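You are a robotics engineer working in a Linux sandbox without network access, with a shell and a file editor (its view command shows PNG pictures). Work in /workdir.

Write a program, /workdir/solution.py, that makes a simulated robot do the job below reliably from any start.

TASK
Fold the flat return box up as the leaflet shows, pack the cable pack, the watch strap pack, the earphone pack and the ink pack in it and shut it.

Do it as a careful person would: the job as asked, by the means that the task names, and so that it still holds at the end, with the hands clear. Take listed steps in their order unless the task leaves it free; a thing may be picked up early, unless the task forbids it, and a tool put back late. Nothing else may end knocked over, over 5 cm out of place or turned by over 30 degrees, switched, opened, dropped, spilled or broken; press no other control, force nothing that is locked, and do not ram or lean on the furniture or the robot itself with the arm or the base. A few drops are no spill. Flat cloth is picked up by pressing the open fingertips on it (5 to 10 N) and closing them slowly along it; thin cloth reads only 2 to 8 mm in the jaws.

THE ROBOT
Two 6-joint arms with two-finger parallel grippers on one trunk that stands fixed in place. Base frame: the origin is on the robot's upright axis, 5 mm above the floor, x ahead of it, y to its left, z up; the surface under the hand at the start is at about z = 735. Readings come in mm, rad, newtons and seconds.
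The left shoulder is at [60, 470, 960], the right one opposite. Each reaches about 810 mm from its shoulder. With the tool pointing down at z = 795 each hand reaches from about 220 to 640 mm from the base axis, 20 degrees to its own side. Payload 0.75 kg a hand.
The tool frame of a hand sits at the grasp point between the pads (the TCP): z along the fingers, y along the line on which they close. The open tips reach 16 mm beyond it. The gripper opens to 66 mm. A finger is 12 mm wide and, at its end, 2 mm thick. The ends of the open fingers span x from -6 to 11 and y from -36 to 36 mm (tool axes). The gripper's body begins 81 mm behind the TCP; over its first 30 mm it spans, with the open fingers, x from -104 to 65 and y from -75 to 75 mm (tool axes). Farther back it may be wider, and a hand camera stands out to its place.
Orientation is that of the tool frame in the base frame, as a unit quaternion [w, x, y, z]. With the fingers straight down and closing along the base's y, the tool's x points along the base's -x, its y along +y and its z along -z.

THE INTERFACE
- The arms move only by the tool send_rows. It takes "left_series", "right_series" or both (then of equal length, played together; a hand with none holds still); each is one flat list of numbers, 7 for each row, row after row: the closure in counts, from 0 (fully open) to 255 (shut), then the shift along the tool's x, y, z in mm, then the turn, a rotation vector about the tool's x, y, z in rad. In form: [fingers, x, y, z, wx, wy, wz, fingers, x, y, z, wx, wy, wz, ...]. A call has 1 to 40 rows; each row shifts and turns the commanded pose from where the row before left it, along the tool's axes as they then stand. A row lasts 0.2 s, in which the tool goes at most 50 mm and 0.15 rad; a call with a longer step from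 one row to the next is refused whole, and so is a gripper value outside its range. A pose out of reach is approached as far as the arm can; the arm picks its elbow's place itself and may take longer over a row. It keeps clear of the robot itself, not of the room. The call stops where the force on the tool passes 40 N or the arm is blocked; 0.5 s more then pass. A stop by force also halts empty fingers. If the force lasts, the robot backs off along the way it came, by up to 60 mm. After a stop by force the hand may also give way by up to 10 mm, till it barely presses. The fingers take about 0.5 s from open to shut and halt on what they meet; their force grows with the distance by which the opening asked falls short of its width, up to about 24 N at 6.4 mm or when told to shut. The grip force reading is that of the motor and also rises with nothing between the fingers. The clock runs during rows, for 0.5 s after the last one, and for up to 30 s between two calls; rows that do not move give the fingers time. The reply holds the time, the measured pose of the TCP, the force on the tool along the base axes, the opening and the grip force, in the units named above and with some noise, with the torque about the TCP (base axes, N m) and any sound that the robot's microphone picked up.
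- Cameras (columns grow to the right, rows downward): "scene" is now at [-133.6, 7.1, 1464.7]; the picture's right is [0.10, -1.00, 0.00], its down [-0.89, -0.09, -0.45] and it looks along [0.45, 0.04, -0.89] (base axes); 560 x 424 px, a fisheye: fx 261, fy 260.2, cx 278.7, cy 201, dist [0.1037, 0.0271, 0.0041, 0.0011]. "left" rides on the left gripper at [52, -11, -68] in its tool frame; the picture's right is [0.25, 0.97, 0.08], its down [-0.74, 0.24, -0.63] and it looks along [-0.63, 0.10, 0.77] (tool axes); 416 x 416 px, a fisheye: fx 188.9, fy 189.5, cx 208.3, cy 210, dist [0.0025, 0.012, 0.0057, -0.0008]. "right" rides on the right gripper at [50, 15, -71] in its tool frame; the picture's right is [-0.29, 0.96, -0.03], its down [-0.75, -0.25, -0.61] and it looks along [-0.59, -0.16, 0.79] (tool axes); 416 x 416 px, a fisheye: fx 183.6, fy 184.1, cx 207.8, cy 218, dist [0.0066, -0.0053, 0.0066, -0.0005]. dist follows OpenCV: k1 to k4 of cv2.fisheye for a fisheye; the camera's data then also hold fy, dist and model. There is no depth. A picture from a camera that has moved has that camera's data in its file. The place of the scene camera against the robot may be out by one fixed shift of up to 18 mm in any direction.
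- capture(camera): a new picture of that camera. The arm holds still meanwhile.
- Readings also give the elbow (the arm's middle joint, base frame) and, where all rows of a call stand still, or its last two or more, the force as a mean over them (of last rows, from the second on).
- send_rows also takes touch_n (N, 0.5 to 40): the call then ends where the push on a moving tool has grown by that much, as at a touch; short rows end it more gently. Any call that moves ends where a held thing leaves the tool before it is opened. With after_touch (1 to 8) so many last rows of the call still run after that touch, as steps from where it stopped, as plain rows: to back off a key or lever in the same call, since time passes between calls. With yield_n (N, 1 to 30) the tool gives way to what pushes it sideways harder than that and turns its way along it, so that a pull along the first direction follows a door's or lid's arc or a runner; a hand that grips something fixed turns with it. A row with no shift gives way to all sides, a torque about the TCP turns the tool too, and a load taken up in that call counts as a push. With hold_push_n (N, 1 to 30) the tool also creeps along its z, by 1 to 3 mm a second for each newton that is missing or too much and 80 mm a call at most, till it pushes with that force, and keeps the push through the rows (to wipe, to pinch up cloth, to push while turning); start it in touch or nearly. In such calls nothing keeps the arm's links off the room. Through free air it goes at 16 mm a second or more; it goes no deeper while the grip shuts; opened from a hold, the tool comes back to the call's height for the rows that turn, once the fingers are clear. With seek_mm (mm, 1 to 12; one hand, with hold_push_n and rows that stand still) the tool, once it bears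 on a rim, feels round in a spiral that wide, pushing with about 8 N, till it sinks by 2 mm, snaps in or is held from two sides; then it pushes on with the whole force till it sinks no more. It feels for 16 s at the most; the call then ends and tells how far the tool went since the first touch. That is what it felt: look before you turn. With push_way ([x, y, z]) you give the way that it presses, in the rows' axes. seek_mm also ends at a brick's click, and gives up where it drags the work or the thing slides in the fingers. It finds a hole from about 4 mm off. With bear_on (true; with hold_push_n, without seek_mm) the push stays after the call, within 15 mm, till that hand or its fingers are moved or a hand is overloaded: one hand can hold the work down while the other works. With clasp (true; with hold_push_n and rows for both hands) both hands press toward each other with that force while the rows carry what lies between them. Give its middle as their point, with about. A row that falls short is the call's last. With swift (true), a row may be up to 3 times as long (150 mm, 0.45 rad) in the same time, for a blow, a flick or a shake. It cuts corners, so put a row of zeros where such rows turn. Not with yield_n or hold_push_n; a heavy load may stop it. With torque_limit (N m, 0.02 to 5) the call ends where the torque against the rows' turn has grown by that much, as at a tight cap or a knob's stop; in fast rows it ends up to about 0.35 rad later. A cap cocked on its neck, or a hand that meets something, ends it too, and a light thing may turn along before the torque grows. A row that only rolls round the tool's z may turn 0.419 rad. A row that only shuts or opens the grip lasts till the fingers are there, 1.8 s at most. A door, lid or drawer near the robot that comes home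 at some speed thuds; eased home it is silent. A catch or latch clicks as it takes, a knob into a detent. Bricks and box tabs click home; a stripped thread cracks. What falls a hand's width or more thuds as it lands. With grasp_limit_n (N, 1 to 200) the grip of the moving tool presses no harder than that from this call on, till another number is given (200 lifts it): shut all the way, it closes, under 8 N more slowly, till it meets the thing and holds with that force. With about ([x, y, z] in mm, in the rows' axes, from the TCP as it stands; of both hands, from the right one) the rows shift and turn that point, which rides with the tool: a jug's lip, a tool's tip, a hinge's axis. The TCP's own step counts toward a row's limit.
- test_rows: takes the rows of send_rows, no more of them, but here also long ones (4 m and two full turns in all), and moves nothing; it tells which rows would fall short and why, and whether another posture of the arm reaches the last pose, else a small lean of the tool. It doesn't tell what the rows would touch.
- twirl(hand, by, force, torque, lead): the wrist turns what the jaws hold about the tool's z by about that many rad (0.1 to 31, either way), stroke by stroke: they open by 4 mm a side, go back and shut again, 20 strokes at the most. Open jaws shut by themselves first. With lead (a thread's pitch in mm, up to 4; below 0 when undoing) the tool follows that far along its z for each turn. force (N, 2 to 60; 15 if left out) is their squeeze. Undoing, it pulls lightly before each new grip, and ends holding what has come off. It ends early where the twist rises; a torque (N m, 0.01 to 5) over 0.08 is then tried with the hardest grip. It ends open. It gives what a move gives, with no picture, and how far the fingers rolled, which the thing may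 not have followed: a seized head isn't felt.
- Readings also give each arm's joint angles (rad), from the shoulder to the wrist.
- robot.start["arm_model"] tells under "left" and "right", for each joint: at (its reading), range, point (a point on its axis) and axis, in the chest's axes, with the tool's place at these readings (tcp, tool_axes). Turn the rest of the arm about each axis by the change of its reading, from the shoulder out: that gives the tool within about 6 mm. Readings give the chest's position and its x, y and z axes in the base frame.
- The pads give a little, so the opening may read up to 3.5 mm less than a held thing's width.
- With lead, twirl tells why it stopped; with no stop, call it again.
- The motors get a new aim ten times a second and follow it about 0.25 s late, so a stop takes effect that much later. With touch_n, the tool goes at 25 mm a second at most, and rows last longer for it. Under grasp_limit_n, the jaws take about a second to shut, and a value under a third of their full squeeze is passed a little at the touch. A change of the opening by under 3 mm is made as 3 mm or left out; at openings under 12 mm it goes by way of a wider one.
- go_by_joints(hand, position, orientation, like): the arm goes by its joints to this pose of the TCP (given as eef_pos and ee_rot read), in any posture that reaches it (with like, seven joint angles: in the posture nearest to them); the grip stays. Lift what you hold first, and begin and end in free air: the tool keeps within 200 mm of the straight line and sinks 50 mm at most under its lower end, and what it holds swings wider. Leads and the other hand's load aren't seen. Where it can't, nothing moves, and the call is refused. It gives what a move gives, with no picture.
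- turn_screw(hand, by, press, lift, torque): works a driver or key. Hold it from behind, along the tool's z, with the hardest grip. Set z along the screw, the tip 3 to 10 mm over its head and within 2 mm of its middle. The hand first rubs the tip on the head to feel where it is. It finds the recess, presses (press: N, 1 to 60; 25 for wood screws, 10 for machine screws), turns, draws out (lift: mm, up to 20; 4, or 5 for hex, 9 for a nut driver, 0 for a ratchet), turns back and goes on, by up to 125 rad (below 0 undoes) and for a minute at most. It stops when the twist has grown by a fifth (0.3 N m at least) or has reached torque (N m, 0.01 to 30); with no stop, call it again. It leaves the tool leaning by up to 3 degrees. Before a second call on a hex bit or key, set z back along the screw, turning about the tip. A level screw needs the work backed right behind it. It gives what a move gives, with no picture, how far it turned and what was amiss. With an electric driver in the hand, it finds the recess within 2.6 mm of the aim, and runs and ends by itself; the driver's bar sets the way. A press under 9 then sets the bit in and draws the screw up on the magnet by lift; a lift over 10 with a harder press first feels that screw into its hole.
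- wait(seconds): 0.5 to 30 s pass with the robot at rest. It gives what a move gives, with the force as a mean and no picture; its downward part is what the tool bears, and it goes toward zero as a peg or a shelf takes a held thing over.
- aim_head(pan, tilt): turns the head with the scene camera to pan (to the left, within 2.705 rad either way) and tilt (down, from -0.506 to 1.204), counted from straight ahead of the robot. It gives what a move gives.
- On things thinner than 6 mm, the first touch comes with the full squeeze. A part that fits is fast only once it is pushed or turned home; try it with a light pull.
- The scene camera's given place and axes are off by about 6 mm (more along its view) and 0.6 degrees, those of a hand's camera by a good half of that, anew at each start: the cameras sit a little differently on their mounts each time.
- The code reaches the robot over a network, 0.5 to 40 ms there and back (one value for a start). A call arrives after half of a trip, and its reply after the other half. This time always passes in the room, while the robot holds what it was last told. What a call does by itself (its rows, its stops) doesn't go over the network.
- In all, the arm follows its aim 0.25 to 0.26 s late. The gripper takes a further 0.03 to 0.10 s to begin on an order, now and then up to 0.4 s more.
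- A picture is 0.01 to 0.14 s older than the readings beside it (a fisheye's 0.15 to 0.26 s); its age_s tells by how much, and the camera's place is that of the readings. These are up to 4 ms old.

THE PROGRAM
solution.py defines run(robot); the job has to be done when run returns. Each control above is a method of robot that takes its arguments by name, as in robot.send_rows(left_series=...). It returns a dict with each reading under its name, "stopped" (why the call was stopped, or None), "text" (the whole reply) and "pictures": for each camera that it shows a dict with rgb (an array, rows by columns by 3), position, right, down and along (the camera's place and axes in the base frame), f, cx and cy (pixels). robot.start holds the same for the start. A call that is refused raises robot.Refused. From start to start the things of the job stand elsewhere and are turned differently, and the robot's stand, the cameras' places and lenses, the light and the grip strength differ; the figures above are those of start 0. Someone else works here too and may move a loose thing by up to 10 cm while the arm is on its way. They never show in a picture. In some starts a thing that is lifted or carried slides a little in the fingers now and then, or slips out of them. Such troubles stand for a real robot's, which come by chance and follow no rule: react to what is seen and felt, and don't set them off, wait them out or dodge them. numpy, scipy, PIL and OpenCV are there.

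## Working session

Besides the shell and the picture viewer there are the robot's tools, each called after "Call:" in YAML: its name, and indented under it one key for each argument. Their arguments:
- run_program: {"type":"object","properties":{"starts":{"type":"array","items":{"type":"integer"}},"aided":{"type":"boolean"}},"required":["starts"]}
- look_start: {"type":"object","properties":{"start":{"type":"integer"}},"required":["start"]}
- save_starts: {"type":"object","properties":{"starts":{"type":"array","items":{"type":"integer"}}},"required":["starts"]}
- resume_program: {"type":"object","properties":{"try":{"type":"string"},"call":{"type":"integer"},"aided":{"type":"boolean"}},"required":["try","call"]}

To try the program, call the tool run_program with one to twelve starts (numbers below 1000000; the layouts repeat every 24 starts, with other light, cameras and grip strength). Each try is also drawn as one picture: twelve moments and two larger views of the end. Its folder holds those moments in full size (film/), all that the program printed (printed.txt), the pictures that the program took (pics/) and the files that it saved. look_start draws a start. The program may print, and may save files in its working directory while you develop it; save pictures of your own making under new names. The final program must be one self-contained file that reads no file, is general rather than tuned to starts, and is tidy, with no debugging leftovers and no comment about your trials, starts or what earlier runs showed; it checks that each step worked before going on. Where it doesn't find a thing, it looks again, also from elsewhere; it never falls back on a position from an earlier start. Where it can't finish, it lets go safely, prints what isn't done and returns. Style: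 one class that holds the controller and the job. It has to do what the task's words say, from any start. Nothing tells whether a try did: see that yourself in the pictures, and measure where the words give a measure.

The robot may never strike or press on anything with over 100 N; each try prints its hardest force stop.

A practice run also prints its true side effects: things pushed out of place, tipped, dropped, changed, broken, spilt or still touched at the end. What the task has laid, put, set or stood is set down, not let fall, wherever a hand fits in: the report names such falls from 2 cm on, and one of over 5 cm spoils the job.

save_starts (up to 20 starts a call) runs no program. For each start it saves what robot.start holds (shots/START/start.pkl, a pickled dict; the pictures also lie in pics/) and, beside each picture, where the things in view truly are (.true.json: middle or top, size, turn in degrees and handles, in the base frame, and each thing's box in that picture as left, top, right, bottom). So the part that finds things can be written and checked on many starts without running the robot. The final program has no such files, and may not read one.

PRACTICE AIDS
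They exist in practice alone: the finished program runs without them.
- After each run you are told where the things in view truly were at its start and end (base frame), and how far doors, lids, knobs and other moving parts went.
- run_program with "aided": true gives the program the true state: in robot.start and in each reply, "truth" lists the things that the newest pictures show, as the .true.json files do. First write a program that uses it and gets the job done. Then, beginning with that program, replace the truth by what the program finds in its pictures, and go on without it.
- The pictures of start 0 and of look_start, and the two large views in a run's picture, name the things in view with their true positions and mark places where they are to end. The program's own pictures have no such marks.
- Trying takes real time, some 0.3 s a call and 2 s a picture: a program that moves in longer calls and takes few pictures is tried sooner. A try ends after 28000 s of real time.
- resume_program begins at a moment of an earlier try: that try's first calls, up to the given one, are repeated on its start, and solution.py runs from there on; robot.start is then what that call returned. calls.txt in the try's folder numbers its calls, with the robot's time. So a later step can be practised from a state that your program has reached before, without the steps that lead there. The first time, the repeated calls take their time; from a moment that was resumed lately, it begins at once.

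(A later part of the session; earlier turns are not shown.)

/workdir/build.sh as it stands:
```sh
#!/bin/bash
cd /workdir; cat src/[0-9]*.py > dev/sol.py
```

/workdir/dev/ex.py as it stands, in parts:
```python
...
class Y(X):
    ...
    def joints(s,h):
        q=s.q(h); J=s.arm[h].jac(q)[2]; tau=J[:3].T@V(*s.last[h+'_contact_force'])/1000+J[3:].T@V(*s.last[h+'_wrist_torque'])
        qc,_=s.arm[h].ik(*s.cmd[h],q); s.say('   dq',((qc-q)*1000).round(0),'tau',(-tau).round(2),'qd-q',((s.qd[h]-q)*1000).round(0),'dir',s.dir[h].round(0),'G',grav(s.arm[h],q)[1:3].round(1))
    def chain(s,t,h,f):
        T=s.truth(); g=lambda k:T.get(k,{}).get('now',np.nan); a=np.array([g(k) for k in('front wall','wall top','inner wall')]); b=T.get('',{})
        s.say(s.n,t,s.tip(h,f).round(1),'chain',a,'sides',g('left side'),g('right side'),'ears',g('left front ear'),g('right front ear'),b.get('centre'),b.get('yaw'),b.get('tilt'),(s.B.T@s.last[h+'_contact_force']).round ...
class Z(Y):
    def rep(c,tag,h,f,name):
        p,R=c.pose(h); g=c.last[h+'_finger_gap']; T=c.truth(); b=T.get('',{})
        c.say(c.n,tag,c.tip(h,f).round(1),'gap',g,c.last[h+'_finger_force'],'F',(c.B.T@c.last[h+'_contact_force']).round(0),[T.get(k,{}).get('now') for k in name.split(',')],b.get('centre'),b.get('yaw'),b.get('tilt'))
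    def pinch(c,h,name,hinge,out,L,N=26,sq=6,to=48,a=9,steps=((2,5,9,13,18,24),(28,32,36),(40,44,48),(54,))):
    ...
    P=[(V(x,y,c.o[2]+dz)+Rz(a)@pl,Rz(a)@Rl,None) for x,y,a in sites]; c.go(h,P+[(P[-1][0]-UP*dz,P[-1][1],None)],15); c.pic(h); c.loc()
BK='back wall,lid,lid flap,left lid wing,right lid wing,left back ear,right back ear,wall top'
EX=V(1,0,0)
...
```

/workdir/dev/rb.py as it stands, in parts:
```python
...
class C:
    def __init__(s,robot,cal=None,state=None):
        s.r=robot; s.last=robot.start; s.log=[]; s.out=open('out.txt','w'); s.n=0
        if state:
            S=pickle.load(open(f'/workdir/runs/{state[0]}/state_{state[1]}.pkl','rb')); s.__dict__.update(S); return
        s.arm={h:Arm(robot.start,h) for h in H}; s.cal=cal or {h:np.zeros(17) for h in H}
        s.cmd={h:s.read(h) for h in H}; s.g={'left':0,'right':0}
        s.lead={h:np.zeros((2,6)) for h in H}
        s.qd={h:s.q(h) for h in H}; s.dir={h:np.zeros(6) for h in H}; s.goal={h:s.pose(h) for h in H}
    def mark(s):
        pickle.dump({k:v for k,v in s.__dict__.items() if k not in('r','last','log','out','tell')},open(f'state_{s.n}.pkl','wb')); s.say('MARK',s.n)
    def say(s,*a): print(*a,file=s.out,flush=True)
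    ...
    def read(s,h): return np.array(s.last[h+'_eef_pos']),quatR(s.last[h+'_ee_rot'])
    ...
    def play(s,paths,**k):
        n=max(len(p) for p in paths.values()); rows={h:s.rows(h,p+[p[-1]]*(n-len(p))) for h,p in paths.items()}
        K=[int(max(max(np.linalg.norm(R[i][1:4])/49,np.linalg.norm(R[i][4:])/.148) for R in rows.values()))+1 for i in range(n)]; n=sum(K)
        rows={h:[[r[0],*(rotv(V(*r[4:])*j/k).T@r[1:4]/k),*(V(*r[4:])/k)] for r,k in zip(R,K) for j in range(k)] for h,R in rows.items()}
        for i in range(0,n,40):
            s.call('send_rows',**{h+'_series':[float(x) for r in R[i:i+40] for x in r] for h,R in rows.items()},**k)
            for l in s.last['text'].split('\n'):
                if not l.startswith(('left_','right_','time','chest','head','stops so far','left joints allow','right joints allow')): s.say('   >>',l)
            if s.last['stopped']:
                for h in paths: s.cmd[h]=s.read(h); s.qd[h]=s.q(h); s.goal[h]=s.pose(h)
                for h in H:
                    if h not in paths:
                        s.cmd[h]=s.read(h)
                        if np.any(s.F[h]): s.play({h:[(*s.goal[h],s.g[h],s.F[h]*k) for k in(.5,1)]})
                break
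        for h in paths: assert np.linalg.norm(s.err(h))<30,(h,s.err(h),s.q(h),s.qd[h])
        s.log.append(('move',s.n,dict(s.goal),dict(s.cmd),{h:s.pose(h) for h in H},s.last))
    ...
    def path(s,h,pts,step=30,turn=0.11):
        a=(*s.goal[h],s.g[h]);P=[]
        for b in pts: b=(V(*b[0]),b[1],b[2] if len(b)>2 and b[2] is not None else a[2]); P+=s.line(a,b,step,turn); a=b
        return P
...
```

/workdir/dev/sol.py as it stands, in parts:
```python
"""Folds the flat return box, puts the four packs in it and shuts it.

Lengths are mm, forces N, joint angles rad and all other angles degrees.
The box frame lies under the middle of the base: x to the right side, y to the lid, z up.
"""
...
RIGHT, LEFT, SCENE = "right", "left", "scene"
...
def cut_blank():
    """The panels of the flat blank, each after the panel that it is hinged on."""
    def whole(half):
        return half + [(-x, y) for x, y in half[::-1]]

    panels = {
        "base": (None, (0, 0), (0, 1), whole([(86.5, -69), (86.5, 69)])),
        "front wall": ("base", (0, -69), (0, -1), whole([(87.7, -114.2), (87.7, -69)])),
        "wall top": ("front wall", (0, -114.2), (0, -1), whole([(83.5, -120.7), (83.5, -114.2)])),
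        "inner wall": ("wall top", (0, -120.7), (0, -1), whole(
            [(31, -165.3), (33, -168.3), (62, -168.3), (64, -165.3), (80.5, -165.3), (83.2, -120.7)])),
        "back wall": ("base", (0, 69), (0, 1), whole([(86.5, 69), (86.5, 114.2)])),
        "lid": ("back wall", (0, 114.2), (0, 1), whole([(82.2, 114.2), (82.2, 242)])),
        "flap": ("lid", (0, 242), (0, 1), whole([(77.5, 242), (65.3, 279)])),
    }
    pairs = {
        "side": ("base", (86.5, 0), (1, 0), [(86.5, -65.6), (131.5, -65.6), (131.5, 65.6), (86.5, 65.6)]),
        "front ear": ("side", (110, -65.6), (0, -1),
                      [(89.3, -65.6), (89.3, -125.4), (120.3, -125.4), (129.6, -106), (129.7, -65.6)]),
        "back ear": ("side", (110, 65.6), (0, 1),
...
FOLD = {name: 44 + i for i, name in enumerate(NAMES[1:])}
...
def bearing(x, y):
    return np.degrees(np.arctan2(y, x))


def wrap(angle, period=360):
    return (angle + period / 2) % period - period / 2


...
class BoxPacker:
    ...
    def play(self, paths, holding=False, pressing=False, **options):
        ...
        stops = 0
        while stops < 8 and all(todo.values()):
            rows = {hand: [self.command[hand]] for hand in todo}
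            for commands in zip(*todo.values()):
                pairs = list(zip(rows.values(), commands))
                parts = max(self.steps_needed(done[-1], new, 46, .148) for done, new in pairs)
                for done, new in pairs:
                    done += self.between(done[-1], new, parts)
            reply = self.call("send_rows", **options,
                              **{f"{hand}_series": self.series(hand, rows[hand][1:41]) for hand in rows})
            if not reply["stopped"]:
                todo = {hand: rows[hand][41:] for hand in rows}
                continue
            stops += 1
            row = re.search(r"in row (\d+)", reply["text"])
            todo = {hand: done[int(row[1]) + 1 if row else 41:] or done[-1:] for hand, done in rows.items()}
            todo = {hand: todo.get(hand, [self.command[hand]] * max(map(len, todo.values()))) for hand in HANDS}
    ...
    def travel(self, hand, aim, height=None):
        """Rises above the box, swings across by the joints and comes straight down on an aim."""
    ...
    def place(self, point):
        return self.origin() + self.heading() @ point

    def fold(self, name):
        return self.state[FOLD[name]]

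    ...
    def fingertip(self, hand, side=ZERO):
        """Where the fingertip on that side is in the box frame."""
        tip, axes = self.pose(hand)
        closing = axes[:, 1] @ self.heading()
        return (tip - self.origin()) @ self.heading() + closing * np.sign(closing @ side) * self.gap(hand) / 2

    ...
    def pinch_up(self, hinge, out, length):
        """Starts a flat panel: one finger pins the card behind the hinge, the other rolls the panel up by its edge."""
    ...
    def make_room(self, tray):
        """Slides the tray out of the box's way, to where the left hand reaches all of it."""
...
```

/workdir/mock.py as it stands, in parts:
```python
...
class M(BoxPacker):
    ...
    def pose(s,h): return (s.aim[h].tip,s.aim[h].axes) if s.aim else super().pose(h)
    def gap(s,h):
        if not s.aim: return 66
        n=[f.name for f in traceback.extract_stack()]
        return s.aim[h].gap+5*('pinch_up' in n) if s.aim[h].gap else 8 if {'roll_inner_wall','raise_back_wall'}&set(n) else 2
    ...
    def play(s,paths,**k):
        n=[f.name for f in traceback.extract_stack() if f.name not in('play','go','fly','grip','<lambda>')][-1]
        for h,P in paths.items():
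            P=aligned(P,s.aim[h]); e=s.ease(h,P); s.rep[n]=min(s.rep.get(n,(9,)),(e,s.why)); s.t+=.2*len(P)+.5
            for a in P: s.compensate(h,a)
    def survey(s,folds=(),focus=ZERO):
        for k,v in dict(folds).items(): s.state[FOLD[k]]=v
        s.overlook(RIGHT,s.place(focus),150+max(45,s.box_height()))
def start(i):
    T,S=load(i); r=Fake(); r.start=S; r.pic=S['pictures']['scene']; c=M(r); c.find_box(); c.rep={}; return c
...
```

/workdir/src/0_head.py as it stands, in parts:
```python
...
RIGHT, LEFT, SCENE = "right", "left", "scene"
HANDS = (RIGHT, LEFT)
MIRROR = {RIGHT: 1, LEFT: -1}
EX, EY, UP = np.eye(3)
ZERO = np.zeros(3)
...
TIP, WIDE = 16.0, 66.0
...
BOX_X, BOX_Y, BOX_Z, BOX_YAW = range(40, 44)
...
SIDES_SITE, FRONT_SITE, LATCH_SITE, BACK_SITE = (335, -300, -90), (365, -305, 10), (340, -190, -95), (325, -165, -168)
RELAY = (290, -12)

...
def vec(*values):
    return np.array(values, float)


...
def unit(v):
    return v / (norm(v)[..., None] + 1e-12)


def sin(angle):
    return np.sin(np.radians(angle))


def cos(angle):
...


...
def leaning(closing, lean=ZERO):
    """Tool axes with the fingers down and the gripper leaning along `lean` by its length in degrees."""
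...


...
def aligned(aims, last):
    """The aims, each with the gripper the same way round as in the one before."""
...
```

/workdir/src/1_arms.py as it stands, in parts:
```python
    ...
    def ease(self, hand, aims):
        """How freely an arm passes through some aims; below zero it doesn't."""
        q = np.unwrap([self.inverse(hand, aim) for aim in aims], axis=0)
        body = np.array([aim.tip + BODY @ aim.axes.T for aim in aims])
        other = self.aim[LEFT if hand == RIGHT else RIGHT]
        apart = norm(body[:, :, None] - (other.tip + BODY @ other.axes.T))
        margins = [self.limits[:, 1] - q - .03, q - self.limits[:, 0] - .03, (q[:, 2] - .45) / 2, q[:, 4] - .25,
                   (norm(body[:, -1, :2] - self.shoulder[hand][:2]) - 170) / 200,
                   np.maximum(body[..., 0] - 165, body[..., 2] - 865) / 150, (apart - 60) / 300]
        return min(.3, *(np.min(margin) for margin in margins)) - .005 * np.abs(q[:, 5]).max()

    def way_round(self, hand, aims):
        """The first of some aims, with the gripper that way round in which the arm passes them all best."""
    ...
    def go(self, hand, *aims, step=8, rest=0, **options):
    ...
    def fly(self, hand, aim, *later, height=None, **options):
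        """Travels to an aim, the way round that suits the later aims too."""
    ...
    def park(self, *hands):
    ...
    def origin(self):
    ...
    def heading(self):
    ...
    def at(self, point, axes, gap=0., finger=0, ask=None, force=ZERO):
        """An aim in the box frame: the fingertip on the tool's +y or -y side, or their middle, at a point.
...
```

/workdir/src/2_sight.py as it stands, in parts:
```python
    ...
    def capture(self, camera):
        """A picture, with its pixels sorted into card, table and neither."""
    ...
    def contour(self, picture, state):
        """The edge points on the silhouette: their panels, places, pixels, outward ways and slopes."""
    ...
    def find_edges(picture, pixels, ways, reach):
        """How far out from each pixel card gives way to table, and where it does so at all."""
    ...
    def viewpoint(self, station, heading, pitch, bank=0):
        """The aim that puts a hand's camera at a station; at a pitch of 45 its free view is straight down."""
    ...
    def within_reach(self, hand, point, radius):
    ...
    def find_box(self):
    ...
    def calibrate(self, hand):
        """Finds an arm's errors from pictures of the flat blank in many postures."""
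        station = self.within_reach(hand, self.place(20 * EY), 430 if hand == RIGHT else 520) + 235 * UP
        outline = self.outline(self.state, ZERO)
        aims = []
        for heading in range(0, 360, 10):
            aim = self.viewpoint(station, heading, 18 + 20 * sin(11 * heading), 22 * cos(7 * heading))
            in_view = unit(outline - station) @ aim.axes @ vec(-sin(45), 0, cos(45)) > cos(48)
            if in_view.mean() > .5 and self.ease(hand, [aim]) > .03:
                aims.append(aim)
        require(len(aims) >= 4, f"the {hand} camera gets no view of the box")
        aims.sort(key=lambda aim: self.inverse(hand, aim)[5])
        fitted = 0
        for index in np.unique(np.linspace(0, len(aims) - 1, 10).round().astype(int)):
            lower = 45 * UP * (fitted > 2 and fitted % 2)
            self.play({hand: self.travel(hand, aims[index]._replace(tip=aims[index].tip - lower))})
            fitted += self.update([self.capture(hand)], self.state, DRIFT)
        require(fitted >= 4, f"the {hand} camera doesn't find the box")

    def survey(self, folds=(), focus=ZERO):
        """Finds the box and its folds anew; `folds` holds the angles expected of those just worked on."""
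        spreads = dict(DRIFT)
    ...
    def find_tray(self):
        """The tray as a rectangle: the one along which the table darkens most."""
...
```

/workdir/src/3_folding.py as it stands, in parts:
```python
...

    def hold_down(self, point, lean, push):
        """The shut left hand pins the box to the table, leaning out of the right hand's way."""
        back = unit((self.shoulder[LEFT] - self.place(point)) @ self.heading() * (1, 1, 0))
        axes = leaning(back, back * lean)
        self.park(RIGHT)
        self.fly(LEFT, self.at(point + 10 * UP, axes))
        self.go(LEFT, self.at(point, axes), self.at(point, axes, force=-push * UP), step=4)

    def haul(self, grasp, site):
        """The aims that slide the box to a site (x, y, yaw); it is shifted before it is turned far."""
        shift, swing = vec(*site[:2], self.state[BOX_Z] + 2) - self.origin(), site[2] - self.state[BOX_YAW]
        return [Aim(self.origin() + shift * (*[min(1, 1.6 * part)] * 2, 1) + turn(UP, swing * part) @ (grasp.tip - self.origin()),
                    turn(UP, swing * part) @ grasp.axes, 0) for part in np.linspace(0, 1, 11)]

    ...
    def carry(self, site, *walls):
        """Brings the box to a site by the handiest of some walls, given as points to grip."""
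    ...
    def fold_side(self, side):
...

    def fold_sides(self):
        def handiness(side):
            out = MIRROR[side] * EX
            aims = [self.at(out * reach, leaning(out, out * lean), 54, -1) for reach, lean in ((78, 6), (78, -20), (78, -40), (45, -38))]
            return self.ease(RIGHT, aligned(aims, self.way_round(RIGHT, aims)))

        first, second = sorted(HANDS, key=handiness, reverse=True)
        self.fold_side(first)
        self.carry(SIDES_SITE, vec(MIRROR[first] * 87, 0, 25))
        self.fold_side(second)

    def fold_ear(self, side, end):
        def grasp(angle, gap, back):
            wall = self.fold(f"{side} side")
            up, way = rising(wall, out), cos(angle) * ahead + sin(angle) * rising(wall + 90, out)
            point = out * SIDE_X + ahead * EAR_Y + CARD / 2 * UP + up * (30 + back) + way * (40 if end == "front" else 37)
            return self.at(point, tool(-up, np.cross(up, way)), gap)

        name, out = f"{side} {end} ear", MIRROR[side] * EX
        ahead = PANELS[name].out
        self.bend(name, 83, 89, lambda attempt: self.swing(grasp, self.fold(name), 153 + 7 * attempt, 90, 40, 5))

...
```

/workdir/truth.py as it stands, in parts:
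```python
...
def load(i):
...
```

```bash
cd /workdir && python3 - <<'E'
s=open('src/1_arms.py').read()
s=s.replace("(q[:, 2] - .45) / 2, q[:, 4] - .25,","(q[:, 2] - .45) / 2,\n                   np.minimum(q[:, 4] - .25, (2.1 - np.abs(q[:, 3])) / 4),")
open('src/1_arms.py','w').write(s)
s=open('src/2_sight.py').read()
s=s.replace("self.ease(hand, [aim]) > .03","self.ease(hand, [aim]) > .07")
open('src/2_sight.py','w').write(s)
s=open('src/3_folding.py').read()
a=s.index('    def hold_down'); b=s.index('    def haul')
s=s[:a]+'''    def lean_away(self, point, lean):
        """Tool axes in the box frame with which the left hand leans out of the right hand's way."""
        def ease(axes):
            return self.ease(LEFT, [self.at(point + height * UP, axes) for height in (0, 60)])

        ways = [vec(cos(angle), sin(angle), 0) @ self.heading() for angle in (90, 80, 70)]
        return max([leaning(sign * way, lean * way) for way in ways for sign in (1, -1)], key=ease)

    def hold_down(self, point, lean, push):
        """The shut left hand pins the box to the table."""
        self.park(RIGHT)
        axes = self.lean_away(point, lean)
        self.fly(LEFT, self.at(point + 10 * UP, axes), height=95)
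        self.go(LEFT, self.at(point, axes), self.at(point, axes, force=-push * UP), step=4)

'''+s[b:]
a=s.index('    def fold_sides'); b=s.index('    def fold_ear')
s=s[:a]+'''    def drag(self, shift):
        """Draws the flat blank over the table under the open fingertips."""
        start = self.at(vec(0, 40, 2.5), leaning(EY), WIDE)
        end = start._replace(tip=start.tip + shift)
        self.fly(RIGHT, start._replace(tip=start.tip + 8 * UP), end)
        self.go(RIGHT, start, *[aim._replace(force=5 * unit(shift) - 12 * UP) for aim in (start, end)], end, step=6)
        self.survey()

    def fold_sides(self):
        def handiness(side, shift=ZERO):
            out = MIRROR[side] * EX
            aims = [self.at(out * reach + shift @ self.heading(), leaning(out, out * lean), 54, -1)
                    for reach, lean in ((78, 6), (78, -20), (78, -40), (45, -38))]
            return self.ease(RIGHT, aligned(aims, self.way_round(RIGHT, aims)))

        if max(map(handiness, HANDS)) < .1:
            self.drag(vec(*DRAG_SITE, self.state[BOX_Z]) - self.origin())
        first, second = sorted(HANDS, key=handiness, reverse=True)
        print('H', first, round(handiness(first),2), round(handiness(second),2))
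        self.fold_side(first)
        self.carry(SIDES_SITE, vec(MIRROR[first] * 87, 0, 25))
        self.fold_side(second)

'''+s[b:]
open('src/3_folding.py','w').write(s)
s=open('src/0_head.py').read()
s=s.replace("RELAY = (290, -12)","DRAG_SITE, RELAY = (430, -260), (290, -12)")
open('src/0_head.py','w').write(s)
s=open('mock.py').read()
s=s.replace("def start(i):","    def drag(s,sh): super().drag(sh); s.state[40:43]+=sh; print('drag',sh.round())\ndef start(i):")
open('mock.py','w').write(s)
E
./build.sh; python3 mock.py | tr '\n' '|' | sed 's/|H/\nH/g'
```

```text
H right 0.3 0.21|0 545 [] park -0.07 l:apart calibrate -0.00 r:wrist overlook -0.01 r:apart swing -0.06 r:apart press_tabs_home -0.08 l:apart
H right 0.17 0.1|1 186 [-91.  49.] 
H right 0.22 -0.02|2 183 [-84. 140.] 
H left 0.2 -0.1|3 199 [-45.  15.] park -0.04 r:wrist calibrate -0.04 r:wrist
H right 0.21 0.14|4 180 [] 
H right 0.21 0.03|5 188 [-126.   67.] park 0.04 r:wrist calibrate 0.04 r:wrist
H right 0.29 0.2|6 181 [-63.  41.] 
H right 0.29 0.2|7 191 [-135.   69.] 
H right 0.28 0.19|8 191 [-54.  23.] park -0.04 r:wrist calibrate -0.04 r:wrist
H right 0.19 -0.08|9 181 [] park -0.04 r:wrist calibrate -0.04 r:wrist
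H right 0.28 0.25|10 182 [  0. 128.] 
H right 0.22 0.04|11 190 [  0. 117.] park -0.00 r:hi5 calibrate -0.00 r:hi5
H left 0.14 -0.05|12 178 [] park 0.03 r:wrist calibrate 0.03 r:wrist|drag [ 51. -12.   0.]
H right 0.14 -0.12|13 201 [-30.  73.] 
H right 0.19 0.14|14 188 [-74.  19.] 
H right 0.18 -0.08|15 194 [-142.  136.] park -0.08 r:hi5 calibrate -0.08 r:hi5
H right 0.3 0.23|16 182 [] |drag [ 21. 112.   0.]
H right 0.13 -0.22|17 201 [-86. 158.] park -0.09 r:wrist calibrate -0.09 r:wrist|drag [ 14. 106.   0.]
H right 0.14 -0.09|18 195 [-28. 155.] park -0.07 r:wrist calibrate -0.07 r:wrist
H right 0.2 -0.19|19 182 [] |drag [ 69. 145.   0.]
H right 0.13 -0.07|20 201 [-48. 181.] 
H right 0.25 0.17|21 190 [-78. 101.] 
H right 0.3 0.28|22 183 [-20. 132.] park 0.04 r:wrist calibrate 0.04 r:wrist
H right 0.21 -0.06|23 183 [-83.  33.] |
```

```bash
cd /workdir && python3 - <<'E'
s=open('src/2_sight.py').read()
s=s.replace('''        station = self.within_reach(hand, self.place(20 * EY), 430 if hand == RIGHT else 520) + 235 * UP
''','''        under = self.within_reach(hand, self.place(20 * EY), 430 if hand == RIGHT else 520)
''').replace('''            aim = self.viewpoint(station, heading, 18''','''            station = under + (215 + 25 * cos(13 * heading)) * UP
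            aim = self.viewpoint(station, heading, 18''').replace('''            lower = 45 * UP * (fitted > 2 and fitted % 2)
            self.play({hand: self.travel(hand, aims[index]._replace(tip=aims[index].tip - lower))})''','''            self.play({hand: self.travel(hand, aims[index])})''')
s=s.replace('''camera doesn't find the box")
''','''camera doesn't find the box")
        self.park(hand)
        self.update([self.capture(SCENE)], self.state, {})
''')
open('src/2_sight.py','w').write(s)
s=open('src/3_folding.py').read()
s=s.replace("        print('H', first, round(handiness(first),2), round(handiness(second),2))\n","")
open('src/3_folding.py','w').write(s)
E
cat > src/5_job.py <<'E'
    # ---------------------------------------------------------------- the job

    def prepare(self):
        self.find_box()
        for hand in HANDS:
            self.calibrate(hand)
        self.tray = self.find_tray()[0]
        self.make_room(self.tray)
        self.park(LEFT)
        self.survey()
E
cat > dev/dbg.py <<'E'
import pickle,traceback,time,builtins,sol
from sol import *
np.set_printoptions(precision=1,suppress=True,linewidth=200)
SHORT={n:''.join(w[0] for w in n.split()) for n in FOLD}; SHORT.update({'lid':'lid','flap':'flap'})
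def tname(n): return 'flat return box '+n.replace('wing','lid wing').replace('flap','lid flap')
def overlay(c,p,state,sc=1.5):
    im=cv2.resize(p['rgb'][:,:,::-1].copy(),None,fx=sc,fy=sc,interpolation=cv2.INTER_CUBIC)
    o,P,px,w,sl=c.contour(p,state); m,f=c.find_edges(p,px,w,3)
    for a,mm,ff in zip(px,m,f): cv2.circle(im,tuple(np.int32((a+.5)*sc*8-4)),8,(0,255,0) if ff and abs(mm)<1 else (0,0,255) if ff else (255,0,255),-1,cv2.LINE_AA,3)
    return im
RAW=('rgb','f','fy','cx','cy','dist','camera','mount','joints')
class D(BoxPacker):
    verbose=()
    def __init__(s,robot,state=None):
        s.out=open('out.txt','w'); sol.print=s.say; s.n=0; s.T={}; s.fresh={}
        if state: s.robot=robot; s.reply=robot.start; s.__dict__.update(pickle.load(open(f'/workdir/runs/{state[0]}/state_{state[1]}.pkl','rb')))
        else: super().__init__(robot)
    def dump(s): return {k:v for k,v in s.__dict__.items() if k not in('robot','reply','out','verbose')}
    def mark(s,tag=''): pickle.dump(s.dump(),open(f'state_{s.n}.pkl','wb')); tag and s.say('MARK',s.n,tag,int(s.reply['time_s']))
    def say(s,*a): builtins.print(*a,file=s.out,flush=True)
    def where(s): return [f.name for f in traceback.extract_stack() if f.filename.endswith('sol.py')]
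    def call(s,control,**k):
        s.n+=1; r=super().call(control,**k)
        if 'truth' in r: s.fresh={t['name']:t for t in r['truth']}; s.T.update(s.fresh)
        w=s.where(); tag=([x for x in w if x not in('play','go','fly','grip','<lambda>','settle','pause')] or [''])[-1]
        if control in('send_rows','wait'):
            for l in r['text'].split('\n'):
                if not l.startswith(('left_','right_','time','chest','head','stops so far','left joints allow','right joints allow')): s.say('  >>',s.n,tag,l.replace('; the commanded pose is now the measured one','').replace('the held thing left the tool','LEFT')[:130])
            if set(w)&set(s.verbose) and 'settle' not in w:
                for h in HANDS:
                    if h+'_series' in k: s.say('   ',s.n,tag,h[0],s.fingertip(h),'e',((s.pose(h)[0]-s.aim[h].tip)@s.heading()).round(),'g',s.gap(h),round(r[h+'_finger_force']),'F',(r[h+'_contact_force']@s.heading()).round(),s.tr(s.watch))
        return r
    watch=()
    def tr(s,names): return ' '.join('%s%s'%(SHORT[n],'%.0f'%s.fresh[tname(n)]['now'] if tname(n) in s.fresh else '?') for n in names)
    def truebox(s):
        T=s.fresh; b=T.get('flat return box')
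        if not b: return None
        a=b['yaw']
        for u,v,k in(('right side','left side',0),('flap','front wall',90),('back wall','front wall',90)):
            if tname(u) in T and tname(v) in T: a=bearing(*np.subtract(T[tname(u)]['pivot'],T[tname(v)]['pivot'])[:2])-k; break
        return vec(*b['centre'],a)-(0,0,1.5,0)
    def update(s,pictures,state,spreads):
        before=(s.state.copy(),s.doubt.copy(),state.copy(),spreads); ag=s.agreement; res=[]
        s.agreement=lambda p,st:res.append((ag(p,st),st)) or res[-1][0]
        ok=super().update(pictures,state,spreads); del s.agreement; (a,b),st=res[-1]
        s.quality='%d/%d'%(a,b); w=s.where()
        if not ok: s.say('  BAD',s.n,w[-1],s.quality)
        if 'calibrate' not in w or not ok:
            for p in pictures: cv2.imwrite(f'p{s.n:04d}_{p["camera"]}.jpg',overlay(s,p,st))
        pickle.dump((before,[{k:p[k] for k in RAW if k in p} for p in pictures],s.fresh,s.hues,s.shoulder,s.links,s.crank),open(f'u{s.n:04d}.pkl','wb'))
        return ok
    def survey(s,folds=(),*a,**k):
        super().survey(folds,*a,**k); s.mark(); t=s.truebox(); e=''
        if t is not None:
            d=s.state[40:44]-t; d[3]=wrap(d[3]); s.__dict__.setdefault('off',d); e=' '.join('%.0f'%x for x in(d-s.off)[[0,1,3]])
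        out=[]
        for n in FOLD:
            tv=s.fresh.get(tname(n),{}).get('now')
            if n in dict(folds) or tv is not None and abs(tv-s.fold(n))>4: out.append('%s=%.0f'%(SHORT[n],s.fold(n))+('(%.0f)'%tv if tv is not None else ''))
        s.say(s.n,'%ds'%s.reply['time_s'],s.state[[40,41,43]].round(),'e',e,s.quality,*out)
    def steps(s,*names):
        try:
            for n in names:
                n() if callable(n) else getattr(s,n)(); s.mark(n if isinstance(n,str) else 'x')
        except Exception as e:
            s.say('FAIL',s.n,repr(e),[(f.name,f.lineno) for f in traceback.extract_tb(e.__traceback__)][-5:]); s.mark()
E
cat > last.sh <<'E'
#!/bin/bash
for d in $(ls -d /workdir/runs/$(ls /workdir/runs | tail -1 | cut -c1-3)_*); do echo "== $(basename $d)"; sed 's/\.0\b//g; s/\([0-9]\)\.\([] ]\)/\1\2/g; s/,//g; s/-0\b\([^.]\)/0\1/g' $d/out.txt | tr -s ' ' | grep -E "${2:-.}" | tail -${1:-100}; done
E
./build.sh; cat > solution.py <<'E'
import sys; sys.path.insert(0,'/workdir/dev')
from dbg import *
def run(robot):
    c=D(robot); c.steps('prepare','fold_sides','fold_front','fold_back')
E
python3 mock.py 3 17
```

```text
3 564 [-45.  15.] park -0.07 l:apart overlook -0.01 r:apart swing -0.06 r:apart press_tabs_home -0.08 l:apart
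drag [ 21. 112.   0.]
17 564 [-86. 158.] park -0.07 l:apart overlook -0.01 r:apart swing -0.06 r:apart press_tabs_home -0.08 l:apart
```

Call:
run_program:
  starts: [4,7]
  aided: true

```text
start 4: the program ran to its end; ended at 489 s after 236 calls; force stops 1, the hardest at 50 N; side effects: none; picture: runs/084_start4/film.png
truly, at the start (base frame, mm): flat return box middle [315.0, -120.0, 736.0], turned -89.0 degrees; cable pack middle [302.0, 94.0, 747.0], turned -144.0 degrees; flat return box inside top [317.0, -120.0, 737.0], turned -89.0 degrees; watch strap pack middle [304.0, 173.0, 747.0], turned -143.0 degrees; earphone pack middle [401.0, 96.0, 748.0], turned 105.0 degrees; ink pack middle [413.0, 186.0, 748.0], turned 105.0 degrees; flat return box back wall middle [407.0, -119.0, 736.0], turned to -0.0 degrees (shut 90.0, open 0.0); flat return box right side middle [317.0, -229.0, 736.0], turned to 0.0 degrees (shut 90.0, open 0.0); flat return box front wall middle [223.0, -121.0, 736.0], turned to -0.0 degrees (shut 90.0, open 0.0); flat return box left side middle [314.0, -11.0, 736.0], turned to 0.0 degrees (shut 90.0, open 0.0); flat return box wall top middle [198.0, -122.0, 736.0], turned to -0.0 degrees (shut 90.0, open 0.0); flat return box right back ear middle [408.0, -227.0, 736.0], turned to 0.0 degrees (shut 90.0, open 0.0); flat return box right front ear middle [223.0, -230.0, 736.0], turned to -0.0 degrees (shut 90.0, open 0.0); flat return box left back ear middle [405.0, -10.0, 736.0], turned to 0.0 degrees (shut 90.0, open 0.0); flat return box inner wall middle [172.0, -122.0, 736.0], turned to 0.0 degrees (shut 90.0, open 0.0); flat return box left front ear middle [219.0, -12.0, 736.0], turned to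 -0.0 degrees (shut 90.0, open 0.0)
truly, at the end (base frame, mm): flat return box middle [355.0, -293.0, 736.0], turned 9.0 degrees; cable pack middle [302.0, 94.0, 747.0], turned -144.0 degrees; flat return box inside top [355.0, -291.0, 737.0], turned 9.0 degrees; watch strap pack middle [304.0, 173.0, 747.0], turned -143.0 degrees; earphone pack middle [401.0, 96.0, 748.0], turned 105.0 degrees; ink pack middle [413.0, 186.0, 748.0], turned 105.0 degrees; flat return box lid middle [326.0, -117.0, 736.0], turned to 0.0 degrees (shut 90.0, open 0.0); flat return box back wall middle [341.0, -202.0, 736.0], turned to -0.0 degrees (shut 90.0, open 0.0); flat return box left back ear middle [249.0, -218.0, 758.0], turned to -11.9 degrees (shut 90.0, open 0.0); flat return box left lid wing middle [229.0, -130.0, 736.0], turned to 0.1 degrees (shut 90.0, open 0.0); flat return box left front ear middle [308.0, -367.0, 759.0], turned to 89.0 degrees (shut 90.0, open 0.0); flat return box left side middle [269.0, -307.0, 759.0], turned to 88.1 degrees (shut 90.0, open 0.0); flat return box right lid wing middle [424.0, -98.0, 736.0], turned to 0.1 degrees (shut 90.0, open 0.0); flat return box right back ear middle [438.0, -190.0, 758.0], turned to -28.7 degrees (shut 90.0, open 0.0); flat return box lid flap middle [313.0, -36.0, 736.0], turned to 0.0 degrees (shut 90.0, open 0.0); flat return box front wall middle [370.0, -383.0, 736.0], turned to 0.2 degrees (shut 90.0, open 0.0)
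truly, parts that move: flat return box back wall turns from 90 (shut) to 0 (open) degrees: -0 at the start, -0 to 0.3 on the way, -0 at the end; flat return box right side turns from 90 (shut) to 0 (open) degrees: 0 at the start, 0 to 154 on the way, 90.6 at the end; flat return box front wall turns from 90 (shut) to 0 (open) degrees: -0 at the start, -3.1 to 0.3 on the way, 0.2 at the end; flat return box left side turns from 90 (shut) to 0 (open) degrees: 0 at the start, 0 to 148.1 on the way, 88.1 at the end; flat return box wall top turns from 90 (shut) to 0 (open) degrees: -0 at the start, -4 to 9.1 on the way, -1.4 at the end; flat return box right back ear turns from 90 (shut) to 0 (open) degrees: 0 at the start, -56.6 to 0 on the way, -28.7 at the end; flat return box right front ear turns from 90 (shut) to 0 (open) degrees: -0 at the start, -56.7 to 153.8 on the way, 89.7 at the end; flat return box left back ear turns from 90 (shut) to 0 (open) degrees: 0 at the start, -27.8 to 0.1 on the way, -11.9 at the end

start 7: the program ran to its end; ended at 713 s after 347 calls; force stops 3, the hardest at 48 N; side effects: goods tray was pushed out of place; flat box lid is still touched; picture: runs/084_start7/film.png
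truly, at the start (base frame, mm): flat return box middle [479.0, -287.0, 745.0], turned 165.0 degrees; cable pack middle [437.0, 9.0, 757.0], turned -157.0 degrees; flat return box inside top [479.0, -289.0, 747.0], turned 165.0 degrees; watch strap pack middle [438.0, 94.0, 757.0], turned -55.0 degrees; earphone pack middle [544.0, 22.0, 758.0], turned 133.0 degrees; ink pack middle [533.0, 102.0, 758.0], turned 10.0 degrees; flat return box right front ear middle [398.0, -168.0, 745.0], turned to -0.0 degrees (shut 90.0, open 0.0); flat return box right side middle [374.0, -259.0, 745.0], turned to 0.0 degrees (shut 90.0, open 0.0); goods tray middle [484.0, 44.0, 750.0], turned 95.0 degrees; flat return box front wall middle [502.0, -198.0, 745.0], turned to -0.0 degrees (shut 90.0, open 0.0); flat return box wall top middle [509.0, -173.0, 745.0], turned to -0.0 degrees (shut 90.0, open 0.0); flat return box inner wall middle [515.0, -148.0, 745.0], turned to 0.0 degrees (shut 90.0, open 0.0); flat return box right back ear middle [351.0, -348.0, 745.0], turned to 0.0 degrees (shut 90.0, open 0.0); flat return box back wall middle [456.0, -376.0, 745.0], turned to -0.0 degrees (shut 90.0, open 0.0); flat return box left front ear middle [609.0, -223.0, 745.0], turned to -0.0 degrees (shut 90.0, open 0.0); flat return box left side middle [585.0, -314.0, 745.0], turned to 0.0 degrees (shut 90.0, open 0.0)
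truly, at the end (base frame, mm): flat return box middle [371.0, -312.0, 746.0], turned 9.0 degrees; cable pack middle [295.0, 88.0, 757.0], turned -156.0 degrees; flat return box inside top [370.0, -310.0, 747.0], turned 9.0 degrees; watch strap pack middle [294.0, 172.0, 757.0], turned -54.0 degrees; earphone pack middle [402.0, 102.0, 758.0], turned 134.0 degrees; ink pack middle [390.0, 182.0, 758.0], turned 10.0 degrees; flat return box lid middle [342.0, -136.0, 745.0], turned to 0.9 degrees (shut 90.0, open 0.0); flat return box back wall middle [356.0, -221.0, 746.0], turned to -1.2 degrees (shut 90.0, open 0.0); flat return box left lid wing middle [244.0, -148.0, 745.0], turned to 0.4 degrees (shut 90.0, open 0.0); flat return box left front ear middle [323.0, -386.0, 769.0], turned to 89.0 degrees (shut 90.0, open 0.0); flat return box left back ear middle [265.0, -237.0, 768.0], turned to -11.3 degrees (shut 90.0, open 0.0); flat return box inner wall middle [387.0, -412.0, 783.0], turned to 75.1 degrees (shut 90.0, open 0.0); flat return box left side middle [285.0, -325.0, 768.0], turned to 88.5 degrees (shut 90.0, open 0.0); flat return box lid flap middle [329.0, -55.0, 745.0], turned to 0.3 degrees (shut 90.0, open 0.0); flat return box front wall middle [385.0, -401.0, 753.0], turned to 19.4 degrees (shut 90.0, open 0.0); flat return box wall top middle [389.0, -424.0, 763.0], turned to 33.7 degrees (shut 90.0, open 0.0)
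truly, parts that move: flat return box right front ear turns from 90 (shut) to 0 (open) degrees: -0 at the start, -70.1 to -0 on the way, -38.7 at the end; flat return box right side turns from 90 (shut) to 0 (open) degrees: 0 at the start, 0 to 158.1 on the way, 89.5 at the end; flat return box front wall turns from 90 (shut) to 0 (open) degrees: -0 at the start, -0.1 to 90.7 on the way, 19.4 at the end; flat return box wall top turns from 90 (shut) to 0 (open) degrees: -0 at the start, -0 to 59.7 on the way, 33.7 at the end; flat return box inner wall turns from 90 (shut) to 0 (open) degrees: 0 at the start, -0.1 to 134 on the way, 75.1 at the end; flat return box right back ear turns from 90 (shut) to 0 (open) degrees: 0 at the start, -70.1 to 0 on the way, -37.9 at the end; flat return box back wall turns from 90 (shut) to 0 (open) degrees: -0 at the start, -2.3 to 0.8 on the way, -1.2 at the end; flat return box left front ear turns from 90 (shut) to 0 (open) degrees: -0 at the start, -27.8 to 152.3 on the way, 89 at the end
```

```bash
cd /workdir && ./last.sh
```

```text
== 084_start4
53 84s [ 317 -119 -89] e 0 0 0 157/20
MARK 53 prepare 84
63 102s [ 318 -109 -90] e 0 1 -1 149/14 rs=22(22)
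 >> 65 crimp stopped in row 17 (right hand): LEFT
69 116s [ 318 -109 -90] e -1 1 0 145/17 rs=45(45)
76 131s [ 319 -107 -90] e 0 1 0 139/19 rs=67(68)
84 158s [ 318 -106 -90] e -1 1 0 122/26 rs=91(91) rfe=0(-29) rbe=0(-29)
91 172s [ 335 -297 -90] e 0 1 0 129/25 rfe=0(-29) rbe=0(-29)
101 188s [ 336 -304 -89] e 1 1 0 126/25 ls=6(6) rfe=0(-29) rbe=0(-29)
111 205s [ 336 -313 -87] e 1 0 0 127/26 ls=23(24) rfe=0(-29) rbe=0(-29)
118 219s [ 338 -330 -86] e 1 1 0 122/25 ls=38(37) rfe=0(-29) rbe=0(-29)
123 232s [ 338 -333 -85] e 1 0 0 133/25 ls=68(67) rfe=0(-29) rbe=0(-29)
 BAD 131 survey 108/38
133 262s [ 335 -334 -85] e 0 0 0 272/53 ls=88(88) rfe=0(-29) rbe=0(-29)
MARK 133 fold_sides 262
141 277s [ 363 -304 9] e 1 1 0 142/36 rfe=0(-29) lfe=0(-12) rbe=0(-29) lbe=0(-12)
148 292s [ 362 -302 10] e 0 3 0 105/26 lfe=0(-12) rbe=0(-29) lbe=0(-12)
159 319s [ 360 -303 9] e -1 3 0 117/15 rfe=86 lfe=0(-12) rbe=0(-29) lbe=0(-12)
171 347s [ 361 -303 9] e 0 3 0 111/6 lfe=87(89) rbe=0(-29) lbe=0(-12)
182 365s [ 360 -303 9] e -1 2 0 110/3 iw=18 rbe=0(-29) lbe=0(-12)
187 377s [ 360 -303 9] e -1 3 0 103/3 iw=37 rbe=0(-29) lbe=0(-12)
 >> 191 raise_front_wall stopped in row 14 (right hand): the force on the tool passed its limit at 50 N (the readings are from after the stop)
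front wall: a hand ran into something
195 390s [ 360 -303 9] e -1 2 0 132/4 fw=1(0) rbe=0(-29) lbe=0(-12)
206 415s [ 359 -304 9] e -1 1 0 139/3 fw=0(0) rbe=0(-29) lbe=0(-12)
217 440s [ 360 -302 9] e 0 2 0 140/3 fw=-1(0) rbe=0(-29) lbe=0(-12)
227 464s [ 358 -296 9] e -1 1 0 140/3 fw=-2(0) rbe=0(-29) lbe=0(-12)
236 488s [ 357 -290 10] e 0 2 0 139/4 fw=-1(0) rbe=0(-29) lbe=0(-12)
FAIL 236 RuntimeError("the front wall doesn't stay folded") [('steps' 64) ('fold_front' 1083) ('bend' 844) ('require' 222)]
== 084_start7
56 89s [ 479 -287 -195] e 0 0 0 199/6
MARK 56 prepare 89
66 107s [ 483 -287 -195] e -1 0 0 172/4 rs=20(21)
73 121s [ 482 -287 -195] e -1 0 0 170/7 rs=38(39)
80 136s [ 483 -287 -195] e 0 0 0 172/5 rs=68(69)
87 162s [ 485 -287 -195] e 0 0 0 148/19 rs=81(88) rfe=0(-14) rbe=0(-13)
94 189s [ 486 -287 -195] e 0 0 0 145/27 rs=89(94) rfe=0(-38) rbe=0(-38)
 BAD 101 survey 105/42
103 211s [ 333 -299 -90] e -1 2 0 266/56 rfe=0(-38) rbe=0(-38)
112 229s [ 335 -306 -89] e 0 0 0 97/15 ls=6(3) rfe=0(-38) rbe=0(-38)
123 247s [ 336 -322 -87] e 1 0 0 97/22 ls=21(14) rfe=0(-38) rbe=0(-38)
 BAD 130 survey 93/27
132 263s [ 336 -331 -85] e -1 0 0 257/44 ls=29(30) rfe=0(-38) rbe=0(-38)
 BAD 139 survey 95/32
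141 280s [ 335 -335 -84] e 0 1 0 255/50 ls=35(35) rfe=0(-38) rbe=0(-38)
 BAD 148 survey 106/44
150 300s [ 336 -338 -84] e -1 0 0 271/63 ls=66(67) rfe=0(-38) rbe=0(-38)
 BAD 157 survey 91/51
159 331s [ 336 -341 -84] e -1 1 0 257/68 ls=89(88) rfe=0(-38) rbe=0(-38)
MARK 159 fold_sides 331
 BAD 167 survey 116/54
169 352s [ 363 -304 10] e 0 1 0 304/81 rfe=0(-38) lfe=0(-11) lbe=-1(-11)
 BAD 176 survey 83/28
178 367s [ 364 -304 10] e 0 1 0 249/53 lfe=0(-11) rbe=0(-38) lbe=-1(-11)
right front ear: the card isn't in the fingers
 BAD 187 survey 93/24
189 387s [ 364 -304 10] e 0 1 0 262/37 rfe=52 lfe=0(-11) rbe=0(-38) lbe=-1(-11)
right front ear: the card isn't in the fingers
 BAD 198 survey 108/32
200 402s [ 364 -304 10] e 0 1 0 280/40 rfe=72 lfe=0(-11) rbe=0(-38) lbe=-1(-11)
right front ear: the card isn't in the fingers
 BAD 209 survey 97/26
211 418s [ 363 -304 10] e -1 2 0 276/35 rfe=85 lfe=0(-11) rbe=0(-38) lbe=-1(-11)
222 446s [ 364 -303 10] e -1 2 0 88/15 lfe=86(89) rbe=0(-38) lbe=-1(-11)
233 464s [ 364 -303 10] e -1 3 0 92/9 iw=1 lbe=-1(-11)
242 480s [ 363 -302 10] e -1 3 0 93/8 iw=1 lfe=85(89) lbe=-1(-11)
252 501s [ 363 -302 10] e 0 3 0 90/8 iw=9 lfe=85(89) lbe=-1(-11)
263 519s [ 363 -302 10] e -1 3 0 93/10 wt=-1(3) iw=22 lfe=84(89) lbe=-1(-11)
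270 533s [ 363 -303 10] e -1 3 0 92/10 iw=38 lfe=83(89) lbe=-1(-11)
281 563s [ 363 -302 10] e -1 2 0 103/10 fw=29 wt=-1(4) lfe=83(89) lbe=-1(-11)
 >> 298 press_tabs_home stopped in row 1 (left hand): the force on the tool passed its limit at 45 N (the readings are from after the stop)
 BAD 305 survey 82/72
 BAD 307 survey 287/130
 BAD 309 survey 97/58
311 641s [ 331 -186 -95] e 0 0 0 332/80 fw=49 wt=80(33) iw=100(74) rfe=85(-39) rbe=0(-38)
 BAD 320 survey 111/41
322 664s [ 366 -305 9] e -1 1 0 335/60 fw=44(52) wt=76(33) iw=102(74) rfe=85(-39) lfe=82(88) lbe=-1(-11)
329 676s [ 367 -310 9] e -1 -3 0 104/24 fw=44(52) wt=77(33) iw=102(74) lfe=82(88) lbe=-2(-11)
 >> 330 roll_inner_wall stopped in row 12 (right hand): the force on the tool passed its limit at 48 N (the readings are from after the stop)
front wall: a hand ran into something
334 684s [ 369 -314 9] e 1 -7 0 82/16 fw=52(41) wt=77(34) iw=102(74) lfe=82(87) lbe=-2(-11)
342 703s [ 370 -315 9] e 1 -7 0 113/27 fw=49(41) wt=77(34) iw=102(74) lfe=82(87) lbe=-2(-11)
 >> 343 roll_inner_wall stopped in row 13 (right hand): the force on the tool passed its limit at 48 N (the readings are from after the stop)
front wall: a hand ran into something
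347 712s [ 374 -331 9] e 3 -18 0 109/26 fw=70(19) wt=78(34) iw=102(75) lfe=82(89) lbe=-2(-11)
FAIL 347 RuntimeError("the front wall doesn't stay folded") [('steps' 64) ('fold_front' 1084) ('bend' 844) ('require' 222)]
```

```bash
cd /workdir && python3 - <<'E'
s=open('dev/dbg.py').read()
s=s.replace("    watch=()\n","""    watch=(); split=0
    def play(s,paths,**k):
        n=max(map(len,paths.values())); w=s.where()
        if not(s.split and set(w)&set(s.verbose)) or {'fly','park','overlook'}&set(w): return super().play(paths,**k)
        for i in range(0,n,s.split): super().play({h:p[i:i+s.split] or p[-1:] for h,p in paths.items()},**k)
""").replace("s.fingertip(h),'e'","s.fingertip(h,s.side),'e'").replace("    verbose=()","    verbose=(); side=ZERO")
open('dev/dbg.py','w').write(s)
E
cat > solution.py <<'E'
import sys; sys.path.insert(0,'/workdir/dev')
from dbg import *
def run(robot):
    c=D(robot,('084_start7',222)); c.verbose=['pinch_up']; c.split=4; c.side=-EY; c.watch=['inner wall','wall top']; c.survey()
    for k in range(2): c.pinch_up(-117.5*EY,-EY,46.5); c.survey({'inner wall':10},-60*EY)
E
```

```text
(no output)
```

Call:
resume_program:
  try: "084_start7"
  call: 222
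  aided: true

```text
start 7: the program ran to its end; ended at 489 s after 30 calls; force stops 0; side effects: goods tray was pushed out of place; flat box lid is still touched; picture: runs/085_start7/film.png
truly, at the start (base frame, mm): flat return box middle [479.0, -287.0, 745.0], turned 165.0 degrees; cable pack middle [437.0, 9.0, 757.0], turned -157.0 degrees; flat return box inside top [479.0, -289.0, 747.0], turned 165.0 degrees; watch strap pack middle [438.0, 94.0, 757.0], turned -55.0 degrees; earphone pack middle [544.0, 22.0, 758.0], turned 133.0 degrees; ink pack middle [533.0, 102.0, 758.0], turned 10.0 degrees; flat return box right front ear middle [398.0, -168.0, 745.0], turned to -0.0 degrees (shut 90.0, open 0.0); flat return box right side middle [374.0, -259.0, 745.0], turned to 0.0 degrees (shut 90.0, open 0.0); goods tray middle [484.0, 44.0, 750.0], turned 95.0 degrees; flat return box front wall middle [502.0, -198.0, 745.0], turned to -0.0 degrees (shut 90.0, open 0.0); flat return box wall top middle [509.0, -173.0, 745.0], turned to -0.0 degrees (shut 90.0, open 0.0); flat return box inner wall middle [515.0, -148.0, 745.0], turned to 0.0 degrees (shut 90.0, open 0.0); flat return box right back ear middle [351.0, -348.0, 745.0], turned to 0.0 degrees (shut 90.0, open 0.0); flat return box back wall middle [456.0, -376.0, 745.0], turned to -0.0 degrees (shut 90.0, open 0.0); flat return box left front ear middle [609.0, -223.0, 745.0], turned to -0.0 degrees (shut 90.0, open 0.0); flat return box left side middle [585.0, -314.0, 745.0], turned to 0.0 degrees (shut 90.0, open 0.0)
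truly, at the end (base frame, mm): flat return box middle [364.0, -305.0, 745.0], turned 10.0 degrees; cable pack middle [295.0, 88.0, 757.0], turned -156.0 degrees; flat return box inside top [364.0, -303.0, 747.0], turned 10.0 degrees; watch strap pack middle [294.0, 172.0, 757.0], turned -54.0 degrees; earphone pack middle [402.0, 102.0, 758.0], turned 134.0 degrees; ink pack middle [390.0, 182.0, 758.0], turned 10.0 degrees; flat return box lid middle [333.0, -129.0, 745.0], turned to 0.0 degrees (shut 90.0, open 0.0); flat return box back wall middle [348.0, -214.0, 745.0], turned to -0.0 degrees (shut 90.0, open 0.0); flat return box left lid wing middle [235.0, -144.0, 745.0], turned to 0.2 degrees (shut 90.0, open 0.0); flat return box left front ear middle [318.0, -380.0, 769.0], turned to 89.1 degrees (shut 90.0, open 0.0); flat return box left back ear middle [258.0, -232.0, 768.0], turned to -11.3 degrees (shut 90.0, open 0.0); flat return box left side middle [279.0, -320.0, 768.0], turned to 88.5 degrees (shut 90.0, open 0.0); flat return box lid flap middle [318.0, -48.0, 745.0], turned to 0.0 degrees (shut 90.0, open 0.0); flat return box right lid wing middle [430.0, -109.0, 745.0], turned to 0.0 degrees (shut 90.0, open 0.0); flat return box front wall middle [381.0, -395.0, 745.0], turned to -0.0 degrees (shut 90.0, open 0.0); flat return box wall top middle [385.0, -420.0, 746.0], turned to 4.0 degrees (shut 90.0, open 0.0)
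truly, parts that move: flat return box right front ear turns from 90 (shut) to 0 (open) degrees: -0 at the start, -70.1 to -0 on the way, -38.8 at the end; flat return box right side turns from 90 (shut) to 0 (open) degrees: 0 at the start, 0 to 158.1 on the way, 86.3 at the end; flat return box front wall turns from 90 (shut) to 0 (open) degrees: -0 at the start, -0.1 to 0.2 on the way, -0 at the end; flat return box wall top turns from 90 (shut) to 0 (open) degrees: -0 at the start, -0 to 17.5 on the way, 4 at the end; flat return box inner wall turns from 90 (shut) to 0 (open) degrees: 0 at the start, 0 to 31.8 on the way, 11.7 at the end; flat return box right back ear turns from 90 (shut) to 0 (open) degrees: 0 at the start, -70.1 to 0 on the way, -38.5 at the end; flat return box back wall turns from 90 (shut) to 0 (open) degrees: -0 at the start, -0 to 0.8 on the way, -0 at the end; flat return box left front ear turns from 90 (shut) to 0 (open) degrees: -0 at the start, -27.8 to 152.3 on the way, 89.1 at the end
```

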